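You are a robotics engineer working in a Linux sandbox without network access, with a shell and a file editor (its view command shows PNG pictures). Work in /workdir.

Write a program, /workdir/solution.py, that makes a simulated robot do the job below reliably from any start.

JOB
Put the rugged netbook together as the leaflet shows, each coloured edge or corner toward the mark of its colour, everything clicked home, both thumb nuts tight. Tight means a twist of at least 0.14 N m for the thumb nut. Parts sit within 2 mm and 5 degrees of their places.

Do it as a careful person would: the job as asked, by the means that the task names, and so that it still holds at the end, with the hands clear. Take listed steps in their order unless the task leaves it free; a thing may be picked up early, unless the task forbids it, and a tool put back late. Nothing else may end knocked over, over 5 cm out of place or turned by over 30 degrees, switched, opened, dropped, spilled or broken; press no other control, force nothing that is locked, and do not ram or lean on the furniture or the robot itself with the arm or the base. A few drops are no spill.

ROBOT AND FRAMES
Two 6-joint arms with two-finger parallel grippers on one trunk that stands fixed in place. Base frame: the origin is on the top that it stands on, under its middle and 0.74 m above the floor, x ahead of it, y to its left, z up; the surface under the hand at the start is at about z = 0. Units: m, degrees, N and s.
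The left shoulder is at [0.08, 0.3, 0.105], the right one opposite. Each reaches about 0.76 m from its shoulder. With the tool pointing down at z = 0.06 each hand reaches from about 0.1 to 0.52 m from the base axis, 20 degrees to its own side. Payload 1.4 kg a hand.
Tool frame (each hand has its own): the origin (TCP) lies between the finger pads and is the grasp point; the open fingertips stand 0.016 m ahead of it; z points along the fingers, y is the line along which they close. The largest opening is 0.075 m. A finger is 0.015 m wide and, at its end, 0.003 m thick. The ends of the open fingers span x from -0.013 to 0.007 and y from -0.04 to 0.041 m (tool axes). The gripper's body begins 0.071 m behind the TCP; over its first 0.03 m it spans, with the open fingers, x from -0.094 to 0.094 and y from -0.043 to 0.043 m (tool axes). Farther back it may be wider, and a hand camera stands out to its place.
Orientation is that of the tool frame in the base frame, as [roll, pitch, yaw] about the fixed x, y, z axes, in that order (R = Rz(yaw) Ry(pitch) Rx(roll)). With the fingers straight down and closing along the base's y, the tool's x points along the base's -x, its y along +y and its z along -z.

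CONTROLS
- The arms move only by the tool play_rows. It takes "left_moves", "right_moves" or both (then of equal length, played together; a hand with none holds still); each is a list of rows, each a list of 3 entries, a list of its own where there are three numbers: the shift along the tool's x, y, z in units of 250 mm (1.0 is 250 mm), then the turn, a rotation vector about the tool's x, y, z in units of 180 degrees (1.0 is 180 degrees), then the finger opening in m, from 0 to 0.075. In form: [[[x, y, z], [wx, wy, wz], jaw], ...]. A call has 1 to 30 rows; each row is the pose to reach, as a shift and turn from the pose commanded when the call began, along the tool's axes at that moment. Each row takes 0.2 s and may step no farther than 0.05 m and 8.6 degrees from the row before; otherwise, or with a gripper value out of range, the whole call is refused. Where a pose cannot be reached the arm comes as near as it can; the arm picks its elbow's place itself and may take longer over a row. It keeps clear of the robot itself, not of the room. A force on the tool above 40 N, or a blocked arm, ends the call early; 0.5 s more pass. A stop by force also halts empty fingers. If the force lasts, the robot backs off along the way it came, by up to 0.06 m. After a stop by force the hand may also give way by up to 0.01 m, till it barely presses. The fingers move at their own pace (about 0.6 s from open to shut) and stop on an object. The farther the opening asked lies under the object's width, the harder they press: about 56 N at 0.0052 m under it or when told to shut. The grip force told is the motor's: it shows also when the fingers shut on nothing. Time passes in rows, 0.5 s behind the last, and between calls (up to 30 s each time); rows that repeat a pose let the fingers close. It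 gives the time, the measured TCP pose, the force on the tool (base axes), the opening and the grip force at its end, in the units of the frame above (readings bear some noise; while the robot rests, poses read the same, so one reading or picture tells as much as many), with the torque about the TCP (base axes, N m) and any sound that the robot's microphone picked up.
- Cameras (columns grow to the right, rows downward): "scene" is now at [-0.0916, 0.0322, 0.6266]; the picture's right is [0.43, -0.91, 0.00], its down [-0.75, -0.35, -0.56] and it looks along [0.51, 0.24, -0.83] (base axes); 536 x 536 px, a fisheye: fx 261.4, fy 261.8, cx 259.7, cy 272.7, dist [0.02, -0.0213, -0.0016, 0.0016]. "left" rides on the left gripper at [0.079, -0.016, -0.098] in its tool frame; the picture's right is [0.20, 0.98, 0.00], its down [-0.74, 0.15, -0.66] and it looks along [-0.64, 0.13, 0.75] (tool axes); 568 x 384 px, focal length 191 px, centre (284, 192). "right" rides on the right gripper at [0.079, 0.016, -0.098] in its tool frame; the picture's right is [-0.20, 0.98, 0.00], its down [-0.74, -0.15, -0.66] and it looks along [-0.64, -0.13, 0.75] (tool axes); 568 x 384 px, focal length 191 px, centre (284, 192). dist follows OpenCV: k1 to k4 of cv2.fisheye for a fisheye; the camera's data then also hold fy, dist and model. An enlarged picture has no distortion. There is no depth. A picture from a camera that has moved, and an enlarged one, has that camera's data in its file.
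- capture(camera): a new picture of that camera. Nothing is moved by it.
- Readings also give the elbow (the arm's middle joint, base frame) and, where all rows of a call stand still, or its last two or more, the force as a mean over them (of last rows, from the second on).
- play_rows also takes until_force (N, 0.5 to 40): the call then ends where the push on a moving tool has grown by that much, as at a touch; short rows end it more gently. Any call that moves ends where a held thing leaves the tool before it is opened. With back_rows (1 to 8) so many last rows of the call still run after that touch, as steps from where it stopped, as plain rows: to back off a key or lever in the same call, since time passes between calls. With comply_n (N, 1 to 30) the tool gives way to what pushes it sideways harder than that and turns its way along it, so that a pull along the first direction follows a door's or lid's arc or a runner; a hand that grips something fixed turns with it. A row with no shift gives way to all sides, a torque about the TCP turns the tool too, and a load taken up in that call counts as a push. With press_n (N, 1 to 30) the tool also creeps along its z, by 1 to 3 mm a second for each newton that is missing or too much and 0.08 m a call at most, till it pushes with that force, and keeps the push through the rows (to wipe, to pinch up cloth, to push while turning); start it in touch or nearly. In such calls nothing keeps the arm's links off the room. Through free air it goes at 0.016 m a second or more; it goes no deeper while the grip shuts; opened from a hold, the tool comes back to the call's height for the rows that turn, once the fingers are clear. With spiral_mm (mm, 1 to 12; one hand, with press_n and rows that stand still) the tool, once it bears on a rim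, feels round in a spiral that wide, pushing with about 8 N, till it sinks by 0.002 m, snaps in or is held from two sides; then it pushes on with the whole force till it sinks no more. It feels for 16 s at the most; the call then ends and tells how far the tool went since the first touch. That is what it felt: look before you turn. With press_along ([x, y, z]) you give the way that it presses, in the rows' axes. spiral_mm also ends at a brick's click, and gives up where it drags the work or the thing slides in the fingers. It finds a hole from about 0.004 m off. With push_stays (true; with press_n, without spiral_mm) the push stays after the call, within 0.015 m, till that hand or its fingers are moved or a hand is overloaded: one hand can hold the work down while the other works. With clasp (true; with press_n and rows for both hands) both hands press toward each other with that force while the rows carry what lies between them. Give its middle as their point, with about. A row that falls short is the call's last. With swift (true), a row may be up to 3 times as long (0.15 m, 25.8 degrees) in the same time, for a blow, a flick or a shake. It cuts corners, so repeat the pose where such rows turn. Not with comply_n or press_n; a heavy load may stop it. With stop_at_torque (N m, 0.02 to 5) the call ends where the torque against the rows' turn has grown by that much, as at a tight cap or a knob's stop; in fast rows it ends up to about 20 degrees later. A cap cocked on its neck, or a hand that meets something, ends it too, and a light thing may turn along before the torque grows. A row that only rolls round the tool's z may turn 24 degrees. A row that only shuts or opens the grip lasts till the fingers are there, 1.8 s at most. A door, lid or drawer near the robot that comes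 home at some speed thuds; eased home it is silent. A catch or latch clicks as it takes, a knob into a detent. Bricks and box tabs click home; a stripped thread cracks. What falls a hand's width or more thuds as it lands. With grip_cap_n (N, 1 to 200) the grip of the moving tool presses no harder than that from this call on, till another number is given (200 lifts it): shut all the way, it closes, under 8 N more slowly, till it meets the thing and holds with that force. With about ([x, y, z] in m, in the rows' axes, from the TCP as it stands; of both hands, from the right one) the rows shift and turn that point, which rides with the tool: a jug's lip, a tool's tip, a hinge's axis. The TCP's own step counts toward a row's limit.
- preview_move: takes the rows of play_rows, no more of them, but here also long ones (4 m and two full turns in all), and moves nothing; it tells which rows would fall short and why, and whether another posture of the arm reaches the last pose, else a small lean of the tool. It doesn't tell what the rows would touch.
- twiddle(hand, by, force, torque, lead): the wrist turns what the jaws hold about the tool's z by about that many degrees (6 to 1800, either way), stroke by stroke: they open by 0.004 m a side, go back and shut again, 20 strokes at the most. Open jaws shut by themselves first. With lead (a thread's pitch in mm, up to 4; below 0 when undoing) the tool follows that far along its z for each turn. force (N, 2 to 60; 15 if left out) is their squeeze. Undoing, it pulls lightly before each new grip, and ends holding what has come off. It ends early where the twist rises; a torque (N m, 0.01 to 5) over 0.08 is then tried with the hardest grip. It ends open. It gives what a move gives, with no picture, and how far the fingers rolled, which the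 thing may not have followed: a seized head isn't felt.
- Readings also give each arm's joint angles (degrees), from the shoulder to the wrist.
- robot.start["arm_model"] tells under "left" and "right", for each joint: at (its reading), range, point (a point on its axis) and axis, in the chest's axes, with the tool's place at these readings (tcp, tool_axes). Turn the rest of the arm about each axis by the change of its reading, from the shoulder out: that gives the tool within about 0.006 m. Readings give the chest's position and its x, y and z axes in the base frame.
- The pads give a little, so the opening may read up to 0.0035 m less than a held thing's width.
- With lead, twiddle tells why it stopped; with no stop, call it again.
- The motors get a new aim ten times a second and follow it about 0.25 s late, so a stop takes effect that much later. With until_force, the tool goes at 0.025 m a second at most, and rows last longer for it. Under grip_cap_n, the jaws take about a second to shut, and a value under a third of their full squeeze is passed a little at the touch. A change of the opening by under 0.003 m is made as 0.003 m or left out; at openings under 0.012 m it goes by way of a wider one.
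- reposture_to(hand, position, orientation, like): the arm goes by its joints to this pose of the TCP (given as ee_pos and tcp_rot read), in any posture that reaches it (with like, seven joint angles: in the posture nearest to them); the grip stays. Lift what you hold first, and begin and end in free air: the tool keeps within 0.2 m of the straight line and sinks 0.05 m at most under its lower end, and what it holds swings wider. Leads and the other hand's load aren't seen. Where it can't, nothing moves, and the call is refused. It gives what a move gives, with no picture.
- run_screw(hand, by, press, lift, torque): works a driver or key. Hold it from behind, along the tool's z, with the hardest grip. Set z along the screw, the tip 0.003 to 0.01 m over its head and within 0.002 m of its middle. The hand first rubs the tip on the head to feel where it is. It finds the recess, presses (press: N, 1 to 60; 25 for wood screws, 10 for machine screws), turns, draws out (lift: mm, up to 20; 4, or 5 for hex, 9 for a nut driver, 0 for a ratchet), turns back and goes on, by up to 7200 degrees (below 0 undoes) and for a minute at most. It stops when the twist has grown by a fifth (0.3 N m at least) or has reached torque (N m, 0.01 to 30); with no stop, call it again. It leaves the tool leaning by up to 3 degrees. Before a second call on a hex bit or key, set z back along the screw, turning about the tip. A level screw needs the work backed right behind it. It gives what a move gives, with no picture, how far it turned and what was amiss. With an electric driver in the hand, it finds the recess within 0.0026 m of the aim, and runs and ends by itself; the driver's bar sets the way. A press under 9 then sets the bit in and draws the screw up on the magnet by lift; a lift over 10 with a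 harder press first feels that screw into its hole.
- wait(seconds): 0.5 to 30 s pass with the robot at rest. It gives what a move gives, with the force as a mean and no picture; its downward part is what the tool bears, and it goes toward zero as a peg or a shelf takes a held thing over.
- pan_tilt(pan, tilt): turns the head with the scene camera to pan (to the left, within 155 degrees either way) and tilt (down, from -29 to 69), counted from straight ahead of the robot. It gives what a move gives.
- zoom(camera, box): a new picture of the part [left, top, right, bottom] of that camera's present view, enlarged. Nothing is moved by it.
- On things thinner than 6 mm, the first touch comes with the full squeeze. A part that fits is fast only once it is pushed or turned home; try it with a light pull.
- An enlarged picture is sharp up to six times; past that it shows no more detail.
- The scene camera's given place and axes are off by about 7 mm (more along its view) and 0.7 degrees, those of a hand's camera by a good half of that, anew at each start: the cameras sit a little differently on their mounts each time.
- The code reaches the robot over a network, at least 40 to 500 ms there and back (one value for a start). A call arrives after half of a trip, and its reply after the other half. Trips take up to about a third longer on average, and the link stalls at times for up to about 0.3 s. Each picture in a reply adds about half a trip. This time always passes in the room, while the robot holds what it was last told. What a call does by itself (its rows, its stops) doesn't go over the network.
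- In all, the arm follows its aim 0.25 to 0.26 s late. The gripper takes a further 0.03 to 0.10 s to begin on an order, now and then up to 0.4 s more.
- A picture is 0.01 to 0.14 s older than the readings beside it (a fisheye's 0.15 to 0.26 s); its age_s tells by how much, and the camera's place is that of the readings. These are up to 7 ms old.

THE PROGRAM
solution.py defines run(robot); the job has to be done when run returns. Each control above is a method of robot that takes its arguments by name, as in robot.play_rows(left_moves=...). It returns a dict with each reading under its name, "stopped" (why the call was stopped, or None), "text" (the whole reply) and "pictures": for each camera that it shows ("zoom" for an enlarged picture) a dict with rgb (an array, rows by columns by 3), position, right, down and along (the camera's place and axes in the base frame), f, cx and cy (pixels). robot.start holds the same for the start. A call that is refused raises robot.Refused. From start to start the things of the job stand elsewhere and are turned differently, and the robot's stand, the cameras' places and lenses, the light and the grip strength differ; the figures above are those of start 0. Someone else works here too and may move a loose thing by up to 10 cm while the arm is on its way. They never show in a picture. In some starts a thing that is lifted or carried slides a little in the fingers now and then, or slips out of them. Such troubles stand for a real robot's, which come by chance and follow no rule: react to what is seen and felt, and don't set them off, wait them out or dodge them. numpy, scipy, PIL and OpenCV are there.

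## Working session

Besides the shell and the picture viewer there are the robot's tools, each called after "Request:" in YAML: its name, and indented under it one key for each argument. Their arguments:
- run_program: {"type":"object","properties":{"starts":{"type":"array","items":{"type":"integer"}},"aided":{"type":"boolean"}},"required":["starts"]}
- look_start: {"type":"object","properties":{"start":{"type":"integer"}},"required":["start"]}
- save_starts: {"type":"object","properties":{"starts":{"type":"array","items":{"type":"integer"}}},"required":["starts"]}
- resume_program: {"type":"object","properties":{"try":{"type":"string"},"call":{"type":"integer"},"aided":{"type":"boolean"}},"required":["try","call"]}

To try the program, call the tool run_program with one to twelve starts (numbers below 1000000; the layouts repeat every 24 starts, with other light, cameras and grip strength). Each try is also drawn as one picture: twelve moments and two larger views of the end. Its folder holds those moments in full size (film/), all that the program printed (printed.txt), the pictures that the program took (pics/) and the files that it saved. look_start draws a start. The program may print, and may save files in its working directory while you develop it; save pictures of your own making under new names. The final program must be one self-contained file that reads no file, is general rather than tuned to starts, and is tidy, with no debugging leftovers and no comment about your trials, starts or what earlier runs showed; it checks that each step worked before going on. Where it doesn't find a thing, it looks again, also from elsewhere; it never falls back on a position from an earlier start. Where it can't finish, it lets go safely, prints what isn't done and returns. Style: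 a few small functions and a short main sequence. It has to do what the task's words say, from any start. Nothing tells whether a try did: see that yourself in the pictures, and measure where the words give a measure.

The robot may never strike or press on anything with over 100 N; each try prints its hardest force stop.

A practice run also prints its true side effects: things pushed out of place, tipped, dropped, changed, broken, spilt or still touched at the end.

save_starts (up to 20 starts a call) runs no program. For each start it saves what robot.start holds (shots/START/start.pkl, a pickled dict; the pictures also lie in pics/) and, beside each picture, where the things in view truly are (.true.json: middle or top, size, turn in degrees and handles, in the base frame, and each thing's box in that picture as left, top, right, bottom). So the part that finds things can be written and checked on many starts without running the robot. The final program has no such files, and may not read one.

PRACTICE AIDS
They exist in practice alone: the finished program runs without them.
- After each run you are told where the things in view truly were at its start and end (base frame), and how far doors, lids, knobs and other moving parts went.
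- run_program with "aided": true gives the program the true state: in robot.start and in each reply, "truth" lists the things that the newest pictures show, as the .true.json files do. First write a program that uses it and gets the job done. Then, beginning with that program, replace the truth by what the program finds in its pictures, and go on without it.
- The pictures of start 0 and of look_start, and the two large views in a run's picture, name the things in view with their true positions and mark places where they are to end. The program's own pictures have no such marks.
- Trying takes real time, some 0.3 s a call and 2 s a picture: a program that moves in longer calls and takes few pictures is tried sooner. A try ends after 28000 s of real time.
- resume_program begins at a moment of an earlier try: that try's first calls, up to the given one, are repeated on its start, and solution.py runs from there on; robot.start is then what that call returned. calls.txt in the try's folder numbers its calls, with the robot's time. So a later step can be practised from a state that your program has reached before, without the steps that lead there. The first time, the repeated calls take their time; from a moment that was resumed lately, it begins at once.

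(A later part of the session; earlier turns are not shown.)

```bash
cd /workdir && cat dev/arm.py
```

```text
from shapes import *
from devlog import log, show, U


# ---------------------------------------------------------------- the arms
# An arm's six angles: heading, upper arm, forearm and wrist pitch, wrist lean, roll. The hand's frame lies between
# the ends of the fingertips, with z up along the fingers, y along their closing line and the camera toward -x.

AXES = np.array([[0, 0, 1], [0, 1, 0], [0, 1, 0], [0, 1, 0], [1, 0, 0], [0, 0, 1]], float)
HAND_IN_TOOL = pose((1 * MM, 0, 16 * MM), np.diag([-1.0, 1, -1]))
STIFFNESS = np.array([80, 80, 80, 10, 10, 10])
PLAY = np.radians([0.32, 1.05, 0.9, 0.72, 0.86, 0.72])
WIDE, CRUISE, SHOULDER_TORQUE, WRIST_TORQUE = 0.075, 0.065, 11.2, 3.2
PARKED = np.radians([0, -40, 85, -135, 0, 0])
FOLD = np.radians(130)

# Balls round the gripper, the camera, its stalk and its line of sight: x, y, z in the hand's frame and radius.
GRIPPER = MM * np.array([[44, 0, 115, 62], [20, 30, 85, 30], [20, -30, 85, 30], [45, 0, 170, 45], [-79, 0, 114, 36],
                         [-45, 0, 160, 25], [-26, 0, 38, 3], [-52, 0, 76, 3]])


class Mishap(Exception):
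    """A step didn't work."""


def ball_gap(balls, obstacles):
    """The least gap between the balls and the obstacles, which are (shape, pose) pairs."""
    return min((shape.gaps(apply(inv(place), balls[:, :3])) - balls[:, 3]).min() for shape, place in obstacles)


class Chain:
    """The geometry of one arm."""

    def __init__(self, start, side):
        model, used = start['arm_model'][side], [0, 1, 3, 4, 5, 6]
        points, axes = np.array(model['point'])[used] + start['chest position'], np.array(model['axis'])[used]
        hand = pose(np.add(model['tcp'], start['chest position']), np.array(model['tool_axes']).T) @ HAND_IN_TOOL
        wrist = points[5] + axes[5] * (axes[5] @ (points[4] - points[5]))
        lengths = np.linalg.norm(np.diff([*points[1:4], wrist], axis=0), axis=1)
        self.links = np.array([[*points[0, :2], points[1, 2]], [np.linalg.norm((points[1] - points[0])[:2]), 0, 0],
                               UP * lengths[0], UP * lengths[1], -UP * lengths[2], 0 * UP, -apply(inv(hand), wrist)])
        self.rest = self.angles(hand)
        signs = np.sign((self.jacobian(self.rest)[3:].T * axes).sum(1))
        ranges = np.array(model['range'])[used] - np.array(model['at'])[used, None]
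        self.limits = np.sort(self.rest[:, None] + signs[:, None] * np.radians(ranges)).T

    def frames(self, angles):
        steps = [pose(link, turn(axis * angle)) for link, axis, angle in zip(self.links, AXES, angles)]
        return np.array(list(accumulate([*steps, pose(self.links[6])], np.matmul)))

    def hand(self, angles):
        return self.frames(angles)[-1]

    def jacobian(self, angles):
        frames = self.frames(angles)
        axes = (frames[:6, :3, :3] @ AXES[:, :, None])[:, :, 0]
        return np.c_[np.cross(axes, frames[6, :3, 3] - frames[:6, :3, 3]), axes].T

    def angles(self, hand):
        """The angles for one hand pose or an array of them; NaN where the arm is too short."""
        x, y, z = np.moveaxis(hand[..., :3, 3] - hand[..., :3, :3] @ self.links[6] - self.links[0], -1, 0)
        heading = np.arctan2(y, x)
        cos, sin = np.cos(heading)[..., None], np.sin(heading)[..., None]
        ahead, aside = cos * hand[..., 0, :3] + sin * hand[..., 1, :3], cos * hand[..., 1, :3] - sin * hand[..., 0, :3]
        pitch = np.arctan2(ahead[..., 2], hand[..., 2, 2])
        upper, fore, drop = self.links[2:5, 2]
        out, high = np.hypot(x, y) - self.links[1, 0] - drop * np.sin(pitch), z - drop * np.cos(pitch)
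        bend = (out ** 2 + high ** 2 - upper ** 2 - fore ** 2) / (2 * upper * fore)
        elbow = np.arccos(np.where(np.abs(bend) < 1, bend, np.nan))
        shoulder = np.arctan2(out, high) - np.arctan2(fore * np.sin(elbow), upper + fore * np.cos(elbow))
        return np.stack([heading, shoulder, elbow, pitch - shoulder - elbow, -np.arcsin(np.clip(aside[..., 2], -1, 1)),
                         np.arctan2(aside[..., 0], aside[..., 1])], -1)

    def room(self, angles):
        """How many degrees the angles keep from their limits and from folding the hand onto the upper arm."""
        spare = np.minimum(np.minimum(angles - self.limits[0], self.limits[1] - angles).min(-1), FOLD - angles[..., 2])
        return np.degrees(np.nan_to_num(spare, nan=-1))


class Arm:
    """One arm with its camera. Poses are the hand's true ones; angles are those that the motors read."""

    def __init__(self, robot, side, furniture):
        self.robot, self.side, self.chain, self.furniture = robot, side, Chain(robot.start, side), furniture
        self.offsets, self.gains, self.drift = np.zeros(6), np.ones(6), np.eye(4)
        self.play, self.sag = PLAY.copy(), np.zeros(6)
        self.jaw, self.held, self.grasp, self.clicked = WIDE, None, None, False
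        self.base = flat(*self.chain.links[0, :2])
        self.inward = -np.sign(self.base[1, 3])
        self.ready = self.solve(self.base @ flat(0, 0, 0.1, 10 * self.inward) @ flat(0.28))
        self.read(robot.start)
        self.command = self.angles
        self.mount = self.told_mount = inv(self.hand()) @ View(robot.start['pictures'][side]).told

    def listen(self, reply):
        heard = str(reply.get('heard'))
        self.clicked = 'snap' in heard or self.clicked and 'pop' not in heard

    def read(self, reply):
        self.reply, self.width = reply, reply[self.side + '_width']
        log('reply', reply)
        self.listen(reply)
        rotation = Rotation.from_euler('xyz', reply[self.side + '_tcp_rot'], degrees=True).as_matrix()
        self.angles = self.chain.angles(pose(reply[self.side + '_ee_pos'], rotation) @ HAND_IN_TOOL)

    def bent(self, angles):
        return self.chain.rest + self.offsets + self.gains * (angles - self.chain.rest)

    def hand(self, angles=None):
        return self.drift @ self.chain.hand(self.bent(self.angles if angles is None else angles))

    def solve(self, hand):
        return self.chain.rest + (self.chain.angles(inv(self.drift) @ hand) - self.chain.rest - self.offsets) / self.gains

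    def balls(self, angles, loaded=True):
        """Balls that enclose the forearm, the wrist and the gripper, and points on the fingers' ends and the load."""
        *_, elbow, wrist, lean, _, hand = self.drift @ self.chain.frames(self.bent(angles))
        links = np.r_[np.linspace(elbow[:3, 3], wrist[:3, 3], 5), [lean[:3, 3]]]
        points = [[0, self.jaw / 2, 0], [0, -self.jaw / 2, 0]]
        if self.held and loaded:
            points = np.r_[points, apply(inv(self.grasp), self.held.shape.edges[::10, :3])]
        return np.r_[np.c_[links, np.full(6, 0.05)], np.c_[apply(hand, GRIPPER[:, :3]), GRIPPER[:, 3]],
                     np.c_[apply(hand, points), np.zeros(len(points))]]

    def send(self, commands, rests=2, **options):
        """Plays the commanded angles as rows."""
        steps = [self.command]
        for command in commands:
            command = np.clip(command, *(self.chain.limits + [[0.01], [-0.01]]))
            gap = between(self.chain.hand(steps[-1]), self.chain.hand(command))
            count = int(max(np.linalg.norm(gap[:3]) / 0.042, np.linalg.norm(gap[3:]) / 0.13)) + 1
            steps += list(np.linspace(steps[-1], command, count + 1)[1:])
        steps = steps[1:] + steps[-1:] * rests
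        for first in range(0, len(steps), 30):
            origin = self.chain.hand(self.command) @ inv(HAND_IN_TOOL)
            moves = [between(origin, self.chain.hand(step) @ inv(HAND_IN_TOOL)) for step in steps[first:first + 30]]
            rows = [[(move[:3] / 0.25).tolist(), (move[3:] / np.pi).tolist(), float(self.jaw)] for move in moves]
            self.read(self.robot.play_rows(**{self.side + '_moves': rows}, **options))
            self.command = steps[first:first + 30][-1]
            trouble = self.reply['stopped'] or next((key for key in self.reply if 'out of reach' in key), None)
            if trouble:
                self.restart(self.reach(flat(z=0.01) @ self.hand()))
                raise Mishap(f'the {self.side} arm was stopped: {trouble}')

    def restart(self, angles):
        """Goes to these angles by an absolute command, since a stop of either arm leaves the last one unknown."""
        tool = self.chain.hand(angles) @ inv(HAND_IN_TOOL)
        turned = Rotation.from_matrix(tool[:3, :3]).as_euler('xyz', degrees=True)
        self.read(self.robot.reposture_to(hand=self.side, position=tool[:3, 3].tolist(), orientation=turned.tolist()))
        self.command = angles

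    def friction(self, angles):
        """How far each joint trails its command; at the shoulder that grows with the arm's outreach."""
        return self.play * [1, np.clip(-self.chain.jacobian(angles)[2, 1] / 0.33, 0.5, 1.5), 1, 1, 1, 1]

    def bear(self, angles):
        """Allows for the weight of the held part at this posture."""
        self.sag = self.chain.jacobian(angles)[2] * (self.held.weight if self.held else 0) / STIFFNESS

    def follow(self, path, rests=3, ease=False):
        """Leads the joints through these angles, each commanded ahead by its friction; returns the ways they last went.

        With ease, the last row takes that lead off again.
        """
        at, commands, way = self.angles, [], np.zeros(6)
        for angles in path:
            moving, lead = np.abs(angles - at) > np.radians(0.1), self.friction(angles)
            turned = np.where(moving, np.sign(angles - at), way)
            if (turned != way).any() and len(path) > 1:
                commands.append(at + self.sag + turned * lead * 0.8)
            at, way = np.where(moving, angles, at), turned
            commands.append(at + self.sag + way * lead)
        before = self.angles
        self.send(commands + commands[-1:] * (rests - ease) + [at + self.sag] * ease, 0)
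        log('move', self.side, int(ease), *[np.degrees(v).round(2).tolist() for v in (at, at - before, at - self.angles, way / 57.3, self.play, self.sag)])
        return way

    def adjust(self, path):
        """Makes a short move in free air, and learns from how far the joints miss its end."""
        moved = np.abs(path[-1] - self.angles) > 0.004
        way = self.follow(path, ease=True)
        miss = np.clip(path[-1] - self.angles, -0.02, 0.02) * moved
        small = np.clip(miss, -0.005, 0.005)
        self.play = np.clip(self.play + 0.15 * way * small, 0.6 * PLAY, 1.5 * PLAY)
        self.sag = np.clip(self.sag + 0.6 * miss - 0.45 * small, -0.025, 0.025)

    def reach(self, hand):
        """The angles for this pose or, where a joint can't follow, for its place with the least lean in or out."""
        across = np.cross(unit((hand[:3, 3] - self.base[:3, 3]) * [1, 1, 0]), UP)
        leans = sorted(range(-20, 70), key=abs)
        angles = self.solve(np.array([pose(hand[:3, 3], turn(across * np.radians(lean)) @ hand[:3, :3]) for lean in leans]))
        room = self.chain.room(angles * [1, 1, 1, 1, 1, 0])
        return angles[np.argmax(room > min(2, room.max() - 0.1))]

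    def polar(self, angles):
        """The hand's bearing from the arm's base, its distance and height, its turn from that bearing and its lean."""
        hand = inv(self.base) @ self.hand(angles)
        x, y, z = hand[:3, 3]
        yaw, pitch, roll = Rotation.from_matrix(hand[:3, :3]).as_euler('ZYX')
        twist = angles[5] + (yaw - np.arctan2(y, x) - angles[5] + np.pi) % (2 * np.pi) - np.pi
        return np.array([np.arctan2(y, x), np.hypot(x, y), z, twist, pitch, roll])

    def passing(self, polar):
        """The angles for a pose on the way, raised so far that the hand and its load clear all that lies about."""
        bearing, distance, height, twist, pitch, roll = polar
        hand = self.base @ flat(yaw=np.degrees(bearing)) @ pose(
            (distance, 0, height), Rotation.from_euler('ZYX', [twist, pitch, roll]).as_matrix())
        for _ in range(2):
            balls = self.balls(self.reach(hand))
            hand[2, 3] += max(CRUISE - (balls[:, 2] - 0.7 * balls[:, 3]).min(), 0)
        return self.reach(hand)

    def route(self, first, last):
        """A way between two postures that rises, swings over and comes down; and its gap to the furniture."""
        ends, best = [self.polar(first), self.polar(last)], (-np.inf, None)
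        for outmost, farthest, extra in ((0.05, 0.42, 0), (0.05, 0.33, 0), (-1.5, 0.33, 0), (0.05, 0.36, 0.05), (0.05, 0.27, 0.03)):
            stops = ends[:]
            if best[1] or np.abs((ends[1] - ends[0]) * [1, 3, 0, 0.5, 0.5, 0.5]).max() > 0.2:
                inner = np.sort(self.inward * np.array([outmost, 1.15]))
                stops[1:1] = [np.r_[np.clip(bearing, *inner), np.clip(distance, 0.27, farthest), CRUISE + extra, rest]
                              for bearing, distance, _, *rest in ends]
            way = [self.passing(polar) for a, b in zip(stops, stops[1:]) for polar in np.linspace(
                a, b, int(np.abs((b - a) * [1.4, 4, 0, 1, 1, 1]).max() / 0.12) + 2)[1:]]
            way = [self.passing(ends[0]), *way]
            gap = ball_gap(np.concatenate([self.balls(angles) for angles in way]), self.furniture)
            if gap > best[0] + 2 * MM:
                best = gap, [*self.straight(first, way[0]), *way[1:], *self.straight(way[-1], last)]
            if gap > 0.01:
                break
        return best

    def straight(self, first, last, step=0.018):
        """Angles along the straight line between two postures."""
        here, way = self.hand(first), between(self.hand(first), self.hand(last))
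        count = int(np.linalg.norm(way[:3]) / step) + 1
        return [self.reach(nudge(here, way * k / count)) for k in range(1, count)] + [last]

    def travel(self, angles):
        if self.hand()[2, 3] > 0.25:
            self.restart(self.ready)
        gap, way = self.route(self.angles, angles)
        log('route', gap * 1e3, len(way))
        self.bear(angles)
        self.follow(way, ease=True)

    def park(self):
        """Folds the arm upward, out of the other arm's way and the scene camera's sight."""
        if self.hand()[2, 3] < 0.25:
            self.travel(self.ready)
            self.follow([PARKED], rests=0)

    def line(self, hand):
        """Angles for a slow move along a straight line to this pose."""
        return self.straight(self.angles, self.reach(hand), 0.006)

    def rise(self, height, rests=1):
        self.bear(self.angles)
        self.follow(self.line(flat(z=height) @ self.hand()), rests)

    def swung(self, angles, height):
        """The angles with the shoulder alone turned so far that the hand is at this height."""
        angles = angles.copy()
        for _ in range(3):
            angles[1] += (height - self.hand(angles)[2, 3]) / self.chain.jacobian(angles)[2, 1]
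        return angles

    def lower(self, height):
        """Brings the hand to this height by the shoulder alone, which leaves the other joints held by their friction."""
        count = int(abs(height - self.hand()[2, 3]) / 0.005) + 1
        self.follow(np.linspace(self.angles, self.swung(self.angles, height), count + 1)[1:])

    def strength(self, angles):
        """How hard the hand can press down in this posture before the shoulder or the wrist gives too far."""
        levers = self.chain.jacobian(angles)[2]
        return min(SHOULDER_TORQUE / abs(levers[1]), WRIST_TORQUE / np.linalg.norm(levers[3:5]))

    def press(self, *forces):
        """Loads the joints so that the resting hand presses straight down, with each force in turn till a click."""
        last = 0
        for force in np.unique(np.minimum(forces, self.strength(self.angles))):
            resting = self.angles + self.sag + self.friction(self.angles) * [0, 1, 0, 0, 0, 0]
            load = -self.chain.jacobian(self.angles)[2] / STIFFNESS
            self.send([resting + load * step for step in np.linspace(last, force, int((force - last) / 5) + 2)[1:]])
            log('pressed', force, self.reply.get(self.side + '_mean force'), self.clicked, self.hand()[:3, 3] * 1e3)
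            last = force
            if self.clicked:
                break
        self.send(np.linspace(self.command, self.angles + self.sag, int(last / 12) + 2)[1:], rests=1)

    def grip(self, opening, **options):
        """Moves the fingers, with the strain taken off the joints."""
        self.jaw = min(opening, WIDE)
        self.send([self.angles + self.sag], **options)

    def look(self, points=None, margin=0.0):
        """A picture by the hand's camera, enlarged till it just holds the points with a margin round them."""
        lens = self.robot.start['pictures'][self.side]
        centre = half = middle = np.array([lens['cx'], lens['cy']])
        if points is not None:
            seen = apply(inv(self.hand() @ self.mount), points)
            corners = np.concatenate([(seen[:, :2] + k * margin) / np.maximum(seen[:, 2:], 0.02) for k in (1, -1)])
            corners = np.clip(centre + lens['f'] * corners, 0, 2 * centre)
            half = centre * np.clip((np.ptp(corners, axis=0) / (2 * centre)).max(), 0.2, 1)
            middle = np.clip((corners.min(0) + corners.max(0)) / 2, half, 2 * centre - half)
        if half[0] < 0.95 * centre[0]:
            reply = self.robot.zoom(camera=self.side, box=[*(middle - half).tolist(), *(middle + half).tolist()])
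        else:
            reply = self.robot.capture(camera=self.side)
        self.listen(reply)
        log('truth', reply)
        view = View(*reply['pictures'].values())
        self.angles = self.chain.angles(view.told @ inv(self.told_mount))
        view.place, view.blind = self.hand() @ self.mount, [(fingers(self.width), inv(self.mount))]
        return view
```

```bash
cd /workdir && cat dev/plan.py dev/survey.py
```

```text
from arm import *


# ---------------------------------------------------------------- what goes where, and how it can be held

Kind = namedtuple('Kind', 'turns lever perch weight proud push grips')
Seat = namedtuple('Seat', 'kind place entry')
Hold = namedtuple('Hold', 'strain arm hand grasp width')

# For each kind of part: how many turns leave it looking the same; how far out its guides lie and how high it is laid
# out (mm); its weight (N); how far above its seat it comes to rest (mm); whether it is pushed home while held or when
# free; and its grips as the place of the fingertips, the turn of the closing line from the part's y, and the width.
KINDS = {
    'fan': Kind(2, 30, 0, 0, 0, None, [(0, 0, 2.5, 0, 50), (0, 0, 2.5, 90, 50)]),
    'processor': Kind(1, 18, 12, 0, 0, None, [(0, 0, -1, 0, 35), (0, 0, -1, 90, 35)]),
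    'heat sink': Kind(1, 28, 3, 1, 0, None, [(-6, 0, 0, 0, 40.2), (10, 0, 0, 0, 40.2), (0, -8, 0, 90, 60.4)]),
    'clip': Kind(2, 28, 12, 0, 2, 'held', [(0, 0, -0.5, 90, 65.8), (0, 0, 0, 0, 10.8)]),
    'coin cell': Kind(24, 0, 12, 0, 2, 'free', [(0, 0, 0.6, 0, 20)]),
    'wireless card': Kind(1, 15, 12, 0, 2, 'free', [(0, 0, -1.2, 0, 26.9), (0, 0, -1.2, 90, 30)]),
    'memory': Kind(1, 34, 12, 0, 2, 'free', [(0, 0, -1.2, 0, 29.9), (0, 0, -1.2, 90, 67.8)]),
    'speaker': Kind(2, 24, 0, 0, 0, None, [(0, 0, 3.5, 0, 15.8), (0, 0, 3.5, 90, 56)]),
    'inlet': Kind(1, 8, 0, 0, 0, None, [(0, -3, 7.5, 90, 13.6)]),
    'disk': Kind(1, 39, 0, 0.5, 0, None, [(0, 0, 2, 90, 54)]),
    'cover': Kind(1, 70, 0, 1.2, 0, None, [(0, 0, 4, 0, 13)]),
    'nut': Kind(24, 0, 0, 0, 4, None, [(0, 0, 2.5, 0, 19.6)]),
    'battery': Kind(1, 70, 0, 3, 5, 'free', [(0, 0, 16, 0, 47.4)]),
    'foot': Kind(24, 0, 0, 0, 0.5, 'free', [(0, 0, 3.5, 0, 18)]),
    'fingertips': Kind(24, 0, 0, 0, 0, 'held', [(0, 0, 0, 0, 0)]),
}

# The leaflet's order: the kind, its place in the netbook (mm and degrees) and the height at which its guides begin.
SEATS = [Seat(kind, flat(x * MM, y * MM, z * MM, yaw), entry * MM) for kind, x, y, z, yaw, entry in [
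    ('fan', -77.9, 19.5, 0, 0, 7), ('processor', -16.05, 45.5, 2, 0, 4.7), ('heat sink', -16.05, 45.5, 5, 0, 14.4),
    ('clip', -16.05, 45.5, 10.5, 30.26, 14.4), ('coin cell', 33, 38.5, 2.45, 0, 6.2),
    ('wireless card', -80.1, -26.5, 2, 0, 4.7), ('memory', -4.05, -1.5, 2, 0, 4.7), ('memory', -4.05, -45.5, 2, 0, 4.7),
    ('speaker', -78, -55.5, 0, 0, 8), ('speaker', 78, -55.5, 0, 0, 8), ('inlet', 92, 65.5, 0, 0, 4.7),
    ('disk', 80, 9.5, 0, 0, 4.7), ('cover', 0, 0, 15, 0, 25), *[('nut', x, y, 17, 0, 25) for x, y in STUDS],
    ('battery', 0, 108, -3, 0, 14.8), *[('foot', x, y, RIM, 0, 18.4) for x, y in PEGS]]]


@lru_cache(None)
def grasps(kind):
    """Hand poses in the part's frame with width and lean: each grip from both sides, leaning about the closing line."""
    return [(flat(x * MM, y * MM, z * MM, yaw + side) @ pose(rotation=turn([0, np.radians(lean), 0]))
             @ flat(-np.clip(lean / 25, -1, 1) * 5 * MM), width * MM, lean)
            for (x, y, z, yaw, width), side, lean in product(KINDS[kind].grips, (0, 180), range(-45, 46, 5))]


def finger_gap(hand, opening, things):
    """The least gap between the fingers and the things, which are (shape, pose) pairs."""
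    own, gaps = fingers(round(min(opening, WIDE), 3)), [0.01]
    points = np.r_[own.edges[own.edges[:, 2] < 0.03][::2, :3], own.corners]
    for shape, place in things:
        relative = inv(place) @ hand
        if np.linalg.norm(relative[:2, 3]) < 0.08 + np.linalg.norm(shape.corners, axis=1).max():
            gaps += [shape.gaps(apply(relative, points)).min(), own.gaps(apply(inv(relative), shape.corners)).min()]
    return min(gaps)


def widest(hand, width, things):
    """An opening of the fingers that shares the free space between the part and the things round it."""
    gap = finger_gap(hand, width + 3 * MM, things)
    return next((width + spare for spare in np.array([18, 13, 9, 6]) * MM
                 if finger_gap(hand, width + spare, things) > min(spare / 4, gap - 0.1 * MM)), width + 4 * MM)


def holds(arms, kind, place, things, spare, lift=0.0, among=None, near=None):
    """The easiest way for each arm and grasp to hold a part at this place, with the jaws opened by spare.

    In the netbook, where the fingers may have to stay higher, lift tells by how much.
    """
    found, turns = {}, KINDS[kind].turns
    places = np.array([place @ flat(yaw=360 * k / turns) for k in range(turns)])
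    for arm, (number, (grasp, width, lean)) in product(arms, enumerate(grasps(kind))):
        if among is not None and (arm.side, number) not in among:
            continue
        hands = places @ grasp
        angles = arm.solve(hands)
        room = np.minimum(arm.chain.room(angles), arm.chain.room(arm.solve(flat(z=0.02) @ hands)) + 2)
        strains = 6 / np.maximum(room, 1) + (lean / 15) ** 2 + np.maximum(0.8 - angles[:, 2], 0) * 4
        if near:
            strains += np.abs(angles - arm.angles).max(1) if arm is near else 2
        for k in sorted(np.flatnonzero(room > 3), key=strains.__getitem__):
            balls = arm.balls(angles[k], loaded=False)[:-2]
            space = min(ball_gap(balls, arm.furniture), (balls[:, 2] - balls[:, 3]).min())
            gap = finger_gap(flat(z=lift) @ hands[k], width + spare, things) if space > 0 else 0
            if gap > 0.2 * MM and ball_gap(balls[balls[:, 3] > 0.01], things) > -5 * MM:
                crowding = 12 * MM / (gap + 2 * MM) + 0.01 / (space + 0.004)
                weakness = max(30 - arm.strength(angles[k]), 0) / 1.5 * (lift > 0 and KINDS[kind].push == 'held')
                found[arm.side, number] = Hold(strains[k] + crowding + weakness, arm, hands[k], grasp, width)
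                break
    return found


def reachable(hold):
    """Whether there is a clear way to the hold."""
    arm = hold.arm
    return arm.route(arm.ready, arm.solve(hold.hand))[0] > -2 * MM


def easiest(starts, ends):
    """The easiest pair of holds that share arm and grasp, with their strain first; or None."""
    pairs = sorted([(starts[key].strain + ends[key].strain, starts[key], ends[key]) for key in starts if key in ends],
                   key=lambda pair: pair[0])
    return next((pair for pair in pairs[:12] if reachable(pair[1])), None)
from scipy.optimize import least_squares
from plan import *


# ---------------------------------------------------------------- the state of the job

class Part:
    def __init__(self, kind, place):
        self.kind, self.shape, self.weight = kind, SHAPES[kind], KINDS[kind].weight
        self.place, self.home, self.seated = place, place, False


class Job:
    """The arms, the furniture, the netbook with what is in it so far, and the parts that are still loose."""

    def __init__(self, robot):
        self.robot, self.furniture, self.head = robot, [(STANDS, np.eye(4))], np.eye(4)
        self.arms = [Arm(robot, side, self.furniture) for side in ('left', 'right')]
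        self.netbook, self.built, self.mat, self.at_work = None, NETBOOK, None, None
        self.loose, self.todo, self.tried, self.last_seen = [], SEATS[:], [], None

    def things(self, but=None):
        """All that lies on the bench, as (shape, pose) pairs."""
        return [(self.built, self.netbook), *[(p.shape, p.place) for p in self.loose if p is not but]]

    def screens(self, but=None):
        """All that hides the mats, except the parts of one kind."""
        return [*self.furniture, (HULL, self.netbook), *[(p.shape, p.place) for p in self.loose if p.kind != but]]

    def clicked(self):
        return any(arm.clicked for arm in self.arms)

    def in_netbook(self, part):
        return HULL.gaps(apply(inv(self.netbook), part.place[None, :3, 3]) * [1, 1, 0])[0] < 0

    def lacking(self, kind):
        return sum(seat.kind == kind for seat in self.todo) - sum(part.kind == kind for part in self.loose)

    def use(self, arm):
        """Clears the way for this arm; for None, both arms are parked."""
        for other in self.arms:
            if other is not arm:
                other.park()
        self.at_work = arm
        return arm

    def lose(self, part):
        self.loose.remove(part)
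        self.last_seen = part.place[:3, 3] * [1, 1, 0] + 0.02 * UP

    def finish(self, seat, part):
        blocks = [(apply(seat.place, lower), apply(seat.place, upper), *rest) for lower, upper, *rest in part.shape.blocks]
        self.built = Shape(self.built.blocks + blocks, 2 * MM)
        self.loose.remove(part)
        self.todo, self.tried, self.last_seen = [other for other in self.todo if other is not seat], [], None


def seen_from(view, things):
    return [*view.blind, *[(shape, inv(view.place) @ place) for shape, place in things]]


# ---------------------------------------------------------------- calibration

def find_fingers(arm):
    """Finds where the camera sits relative to the fingertips; returns the share of their edges that were seen."""
    arm.mount = arm.told_mount
    view, guess = arm.look([arm.hand()[:3, 3] + 0.012 * UP], 0.04), inv(arm.mount)
    fits = [fit(view, fingers(arm.width), guess, spread(5, 0.4), [], (6, 4, 3, 2, 1, 0.6), guess @ pose(shift))
            for shift in product((-8 * MM, -3 * MM, 3 * MM, 8 * MM), repeat=3)]
    tips, share, _ = max(fits, key=lambda found: found[1])
    arm.mount = inv(tips)
    log('fingers', share, arm.mount[:3, 3] * 1e3)
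    return share


def viewpoints(arm, netbook, count):
    """Varied postures from which the camera overlooks the netbook."""
    found = []
    for x, y, yaw, lean in product(np.arange(0.18, 0.39, 0.04), np.arange(-0.24, 0.25, 0.04), range(-180, 180, 30), (0, -15)):
        hand = flat(x, netbook[1, 3] + y, 0.08, yaw) @ pose(rotation=turn([0, np.radians(lean), 0]))
        seen, angles = apply(inv(hand @ arm.mount), netbook[:3, 3]), arm.solve(hand)
        if (arm.chain.room(angles) > 3 and seen[2] > 0.85 * np.linalg.norm(seen) and arm.inward * hand[1, 3] < 0.1
                and ball_gap(arm.balls(angles), arm.furniture) > 0.02):
            found.append((seen[2], angles))
    nearest = min(distance for distance, _ in found)
    found = np.array([angles for distance, angles in found if distance < nearest + 0.1])
    chosen = [found[np.abs(found - arm.ready).max(1).argmin()]]
    while len(chosen) < count:
        gaps = np.linalg.norm((found[:, None] - chosen) * [1, 1.5, 1.5, 2, 2, 0.6], axis=2).min(1)
        chosen.append(found[gaps.argmax()])
    return sorted(chosen, key=lambda angles: angles[5])


def sight_netbook(job, view, radius, yaws):
    """Finds the netbook in a view whose place is known only roughly: its pose there, share and covariance."""
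    for drop in (0, 0.012, -0.012):
        _, guess = search(view, job.built, inv(view.place) @ job.netbook @ flat(z=drop), radius, yaws, view.blind)
        found = fit(view, job.built, guess, spread(10, 3), view.blind, (10, 8, 6, 4, 2, 1, 1))
        if found[1] > 0.75:
            break
    log('sight', found[1])
    return found


def calibrate(job):
    """Looks at the netbook from several postures, and fits the joints' errors and the netbook's place to that."""
    sightings, rough = [], job.netbook
    for arm in job.arms:
        for angles in viewpoints(job.use(arm), rough, 4):
            arm.travel(angles)
            found = sight_netbook(job, arm.look(), 0.05, range(-9, 10, 3))
            sightings += [(arm, arm.angles, *found)] * bool(found[1] > 0.65)
        if sum(sighting[0] is arm for sighting in sightings) < 2:
            raise Mishap(f"the {arm.side} camera doesn't see the netbook")

    def adopt(values):
        for arm, errors in zip(job.arms, values[3:].reshape(2, 2, 6)):
            arm.offsets, arm.gains = errors[0] * np.radians(1.5), 1 + errors[1] * 0.012
        job.netbook = rough @ flat(*values[:2] * 0.03, 0, values[2] * 3)

    def misses(values):
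        adopt(values)
        return np.concatenate([values, *[
            np.linalg.solve(np.linalg.cholesky(covariance + np.diag(spread(0.4, 0.12) ** 2)),
                            between(seen, inv(arm.hand(angles) @ arm.mount) @ job.netbook))
            for arm, angles, seen, _, covariance in sightings]])

    adopt(least_squares(misses, np.zeros(27), loss='soft_l1', f_scale=2, max_nfev=25).x)
    log('N', job.netbook[:3, 3] * 1e3, yaw_of(job.netbook), between(rough, job.netbook) * U)


# ---------------------------------------------------------------- surveying the bench

TILES = [(-53, 48), (-16, 42), (23, 43), (59, 48), (27, 69), (-25, 69)]


def head_look(job, pan, tilt, half=90):
    """An enlarged picture of the middle of the scene camera's view."""
    job.robot.pan_tilt(pan=float(pan), tilt=float(tilt))
    job.robot.wait(seconds=0.5)
    x, y = (job.robot.start['pictures']['scene'][key] for key in ('cx', 'cy'))
    view = View(*job.robot.zoom(camera='scene', box=[x - half, y - half, x + half, y + half])['pictures'].values())
    view.place, view.blind = view.told @ job.head, []
    return view


def head_sighting(job, radius, yaws):
    """Aims the scene camera at the netbook; returns the view and the netbook's pose in it."""
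    x, y, z = job.netbook[:3, 3] - [-0.08, 0, 0.63]
    view = head_look(job, np.degrees(np.arctan2(y, x)), np.degrees(np.arctan2(-z, np.hypot(x, y))), 60 + 300 * radius)
    seen, share, _ = sight_netbook(job, view, radius, yaws)
    if share < 0.5:
        raise Mishap("the netbook isn't seen")
    return view, seen


def find_netbook(job, radius):
    view, seen = head_sighting(job, radius, range(-32, 33, 4))
    found = view.place @ seen
    job.netbook = flat(*found[:2, 3], BOARD_HEIGHT, yaw_of(found))


def patches(grid, mask, rows, columns):
    """The grid's points in each sizeable patch that is left when the mask is opened by such a rectangle."""
    opened = cv2.morphologyEx(mask.astype(np.uint8), cv2.MORPH_OPEN, np.ones((rows, columns)), borderValue=0)
    labels = cv2.connectedComponents(opened)[1]
    found = [grid[labels == k] for k, size in enumerate(np.bincount(labels.ravel())) if k and size > 600]
    if not found:
        raise Mishap("the bench isn't made out")
    return found


def find_furniture(job, views):
    """Finds the bench's edges with what stands beyond them, the leaflet and the pink mat."""
    grid = plane_grid(flat(0.42, 0.05), (0.46, 0.82), 4 * MM, 0)
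    rgb, nearness = np.zeros(grid.shape, np.float32), np.zeros(grid.shape[:2])
    for view in views:
        points = apply(inv(view.place), grid)
        central = unit(points)[..., 2] * view.holds(view.pixels(points))
        better = central > nearness
        rgb[better], nearness[better] = view.colours(view.pixels(points))[better], central[better]
    found = cv2.medianBlur(balanced(rgb, nearness > 0), 5)
    blue, pink = near_hue(found, BLUE, 0.17) & (nearness > 0), near_hue(found, PINK, 0.14)
    bench = np.concatenate(patches(grid, blue, 5, 5))
    (_, right, _), (far, left, _) = np.percentile(bench, [0.05, 99.95], axis=0) / MM
    rest = ~blue & (grid[..., 0] < far * MM) & (grid[..., 1] > right * MM) & (grid[..., 1] < left * MM)
    sheet = max(patches(grid, rest, 81, 21), key=lambda points: points[:, 0].max())
    edge = sheet[sheet[:, 0] < sheet[:, 0].min() + 0.03]
    (x, y), _, yaw = cv2.minAreaRect(max(patches(grid, pink, 3, 3), key=len)[:, :2].astype(np.float32))
    job.mat = flat(x, y, 0, (yaw + 45) % 90 - 45)
    room = Shape([slab(*sides, -2, top, UNKNOWN, False) for *sides, top in [
        (-200, 1000, -1000, right - 20, 900), (far + 15, 1000, -1000, 1000, 900), (-200, 1000, left + 60, 1000, 300),
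        (-200, 1000, -1000, right, 3), (far, 1000, -1000, 1000, 3), (-200, 1000, left, 1000, 3), (-400, -60, -1000, 1000, 3)]])
    job.furniture[1:] = [(room, np.eye(4)), (LEAFLET, flat(sheet[:, 0].min(), edge[:, 1].mean()))]
    log('furniture', far, left, right, job.furniture[2][1][:2, 3] * 1e3, job.mat[:2, 3] * 1e3, yaw_of(job.mat))


def blots(view, hidden):
    """The middle, length and breadth of each patch on the bench that differs from the mats."""
    grid = plane_grid(inv(view.place) @ flat(0.36, 0.07), (0.42, 0.72), 2 * MM, 6 * MM)
    found, *_ = rectify(view, grid, seen_from(view, hidden))
    mask = cv2.morphologyEx((np.linalg.norm(found, axis=2) > 0.22).astype(np.uint8), cv2.MORPH_CLOSE, np.ones((2, 2)))
    for outline in cv2.findContours(mask, cv2.RETR_EXTERNAL, cv2.CHAIN_APPROX_SIMPLE)[0]:
        (column, row), sides, _ = cv2.minAreaRect(outline)
        if cv2.contourArea(outline) > 15 and min(sides) > 3:
            yield flat(0.36, 0.07) @ flat(*(np.array([column, row]) - np.array(grid.shape[1::-1]) // 2) * 2 * MM), \
                np.sort(sides) * 2 * MM


def identify(job, view, kind, middle, radius, hidden):
    """Fits a part of this kind near the middle of a blot; returns it with a rating, which is 0 where it doesn't fit."""
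    shape, others, (turns, _, perch, *_) = SHAPES[kind], seen_from(view, hidden), KINDS[kind]
    on_mat = PINK_MAT.gaps(apply(inv(job.mat), middle[None, :3, 3]))[0] < MM
    guess = inv(view.place) @ middle @ flat(z=perch * MM if on_mat else 0)
    radius += np.linalg.norm(shape.corners.min(0)[:2] + shape.corners.max(0)[:2]) / 2
    _, guess = search(view, shape, guess, radius, range(0, 360 // turns if turns < 3 else 1, 10), others)
    place, share, _ = fit(view, shape, guess, spread((5, 5, 0.1), (0.1, 0.1, 5)), others, (6, 4, 3, 2))
    alike, _ = search(view, shape, place, 2 * MM, [0], others)
    log('cand', kind, float(alike), share, (view.place @ place)[:2, 3] * 1e3, yaw_of(view.place @ place))
    rating = alike + share / 2 - 0.2 * (perch == 0 if on_mat else perch > 5)
    return rating * (alike > 0.6 and share > 0.45), Part(kind, view.place @ place)


def find_parts(job, views):
    """Adds the lacking parts that the views show on the bench: first those that lie free, then those that don't."""
    for free in (True, False):
        hidden, found = job.screens(), []
        wanted = {kind: np.sort(np.ptp(SHAPES[kind].corners, axis=0)[:2]) for kind in SHAPES if job.lacking(kind) > 0}
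        for view in views if wanted else []:
            for middle, sides in blots(view, hidden):
                nearness = [unit(apply(inv(other.place), middle[:3, 3]))[2] for other in (view, *views)]
                for kind, size in wanted.items():
                    fitting = (sides > 0.7 * size).all() and (sides < 1.1 * size + 0.018).all()
                    if fitting and nearness[0] > max(nearness) - 0.02 if free else (sides > 0.4 * size).all():
                        found.append(identify(job, view, kind, middle, abs(sides[1] - size[1]) / 2 + 0.012, hidden))
        for rating, part in sorted(found, key=lambda pair: -pair[0]):
            taken = any(ball_gap(np.r_[part.place[:3, 3], 0.02 if other.kind == part.kind else 0.008][None],
                                 [(other.shape, other.place)]) < 0 for other in job.loose)
            if rating > 1.08 and job.lacking(part.kind) > 0 and not taken:
                job.loose.append(part)
                log('found', part.kind, rating, part.place[:3, 3] * 1e3, yaw_of(part.place))


def outlook(arm, target):
    """The posture that gives the hand's camera the best sight of a point on the bench, or None."""
    hands = [arm.base @ flat(yaw=bearing) @ flat(distance, 0, 0.11, twist) @ pose(rotation=turn([0, np.radians(lean), 0]))
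             for bearing, distance, twist, lean in product(range(-84, 85, 12), (0.22, 0.29, 0.36), range(-90, 91, 30),
                                                           (0, -15, -30))]
    seen = np.array([apply(inv(hand @ arm.mount), target) for hand in hands])
    for k in np.argsort(np.linalg.norm(unit(seen) - [0, -0.3, 0.95], axis=1) + 2 * np.abs(seen[:, 2] - 0.25))[:300]:
        angles, eye = arm.solve(hands[k]), (hands[k] @ arm.mount)[:3, 3]
        sight = np.c_[np.linspace(eye, target + 0.01 * UP, 30), np.zeros(30)]
        if arm.chain.room(angles) > 3 and ball_gap(np.r_[arm.balls(angles), sight], arm.furniture) > 5 * MM:
            if arm.route(arm.ready, angles)[0] > 5 * MM:
                return angles


def sweep(job):
    """Goes over the bench with the hands' cameras while parts are lacking, beginning where the head sees least."""
    targets = [(0.14, 0.56), *apply(job.furniture[2][1], [[0.1, 0.28, 0], [0.1, -0.28, 0]])[:, :2], (0.14, -0.4),
               (0.4, 0.56), (0.22, 0.36), (0.46, 0.25), (0.46, 0), (0.5, -0.3), (0.28, -0.18), (0.14, 0.05)]
    for x, y in targets:
        if any(job.lacking(kind) > 0 for kind in SHAPES):
            arm, target = job.arms[int(y < 0)], np.array([x, y, 0])
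            arm.jaw, arm.drift = WIDE, np.eye(4)
            if (angles := outlook(arm, target)) is not None:
                job.use(arm).travel(angles)
                view = arm.look([target], 0.18)
                find_parts(job, [view])
                log('sweep', x, y, [kind for kind in SHAPES if job.lacking(kind)])
                show('sweep', view, seen_from(view, job.things()[1:]))
```

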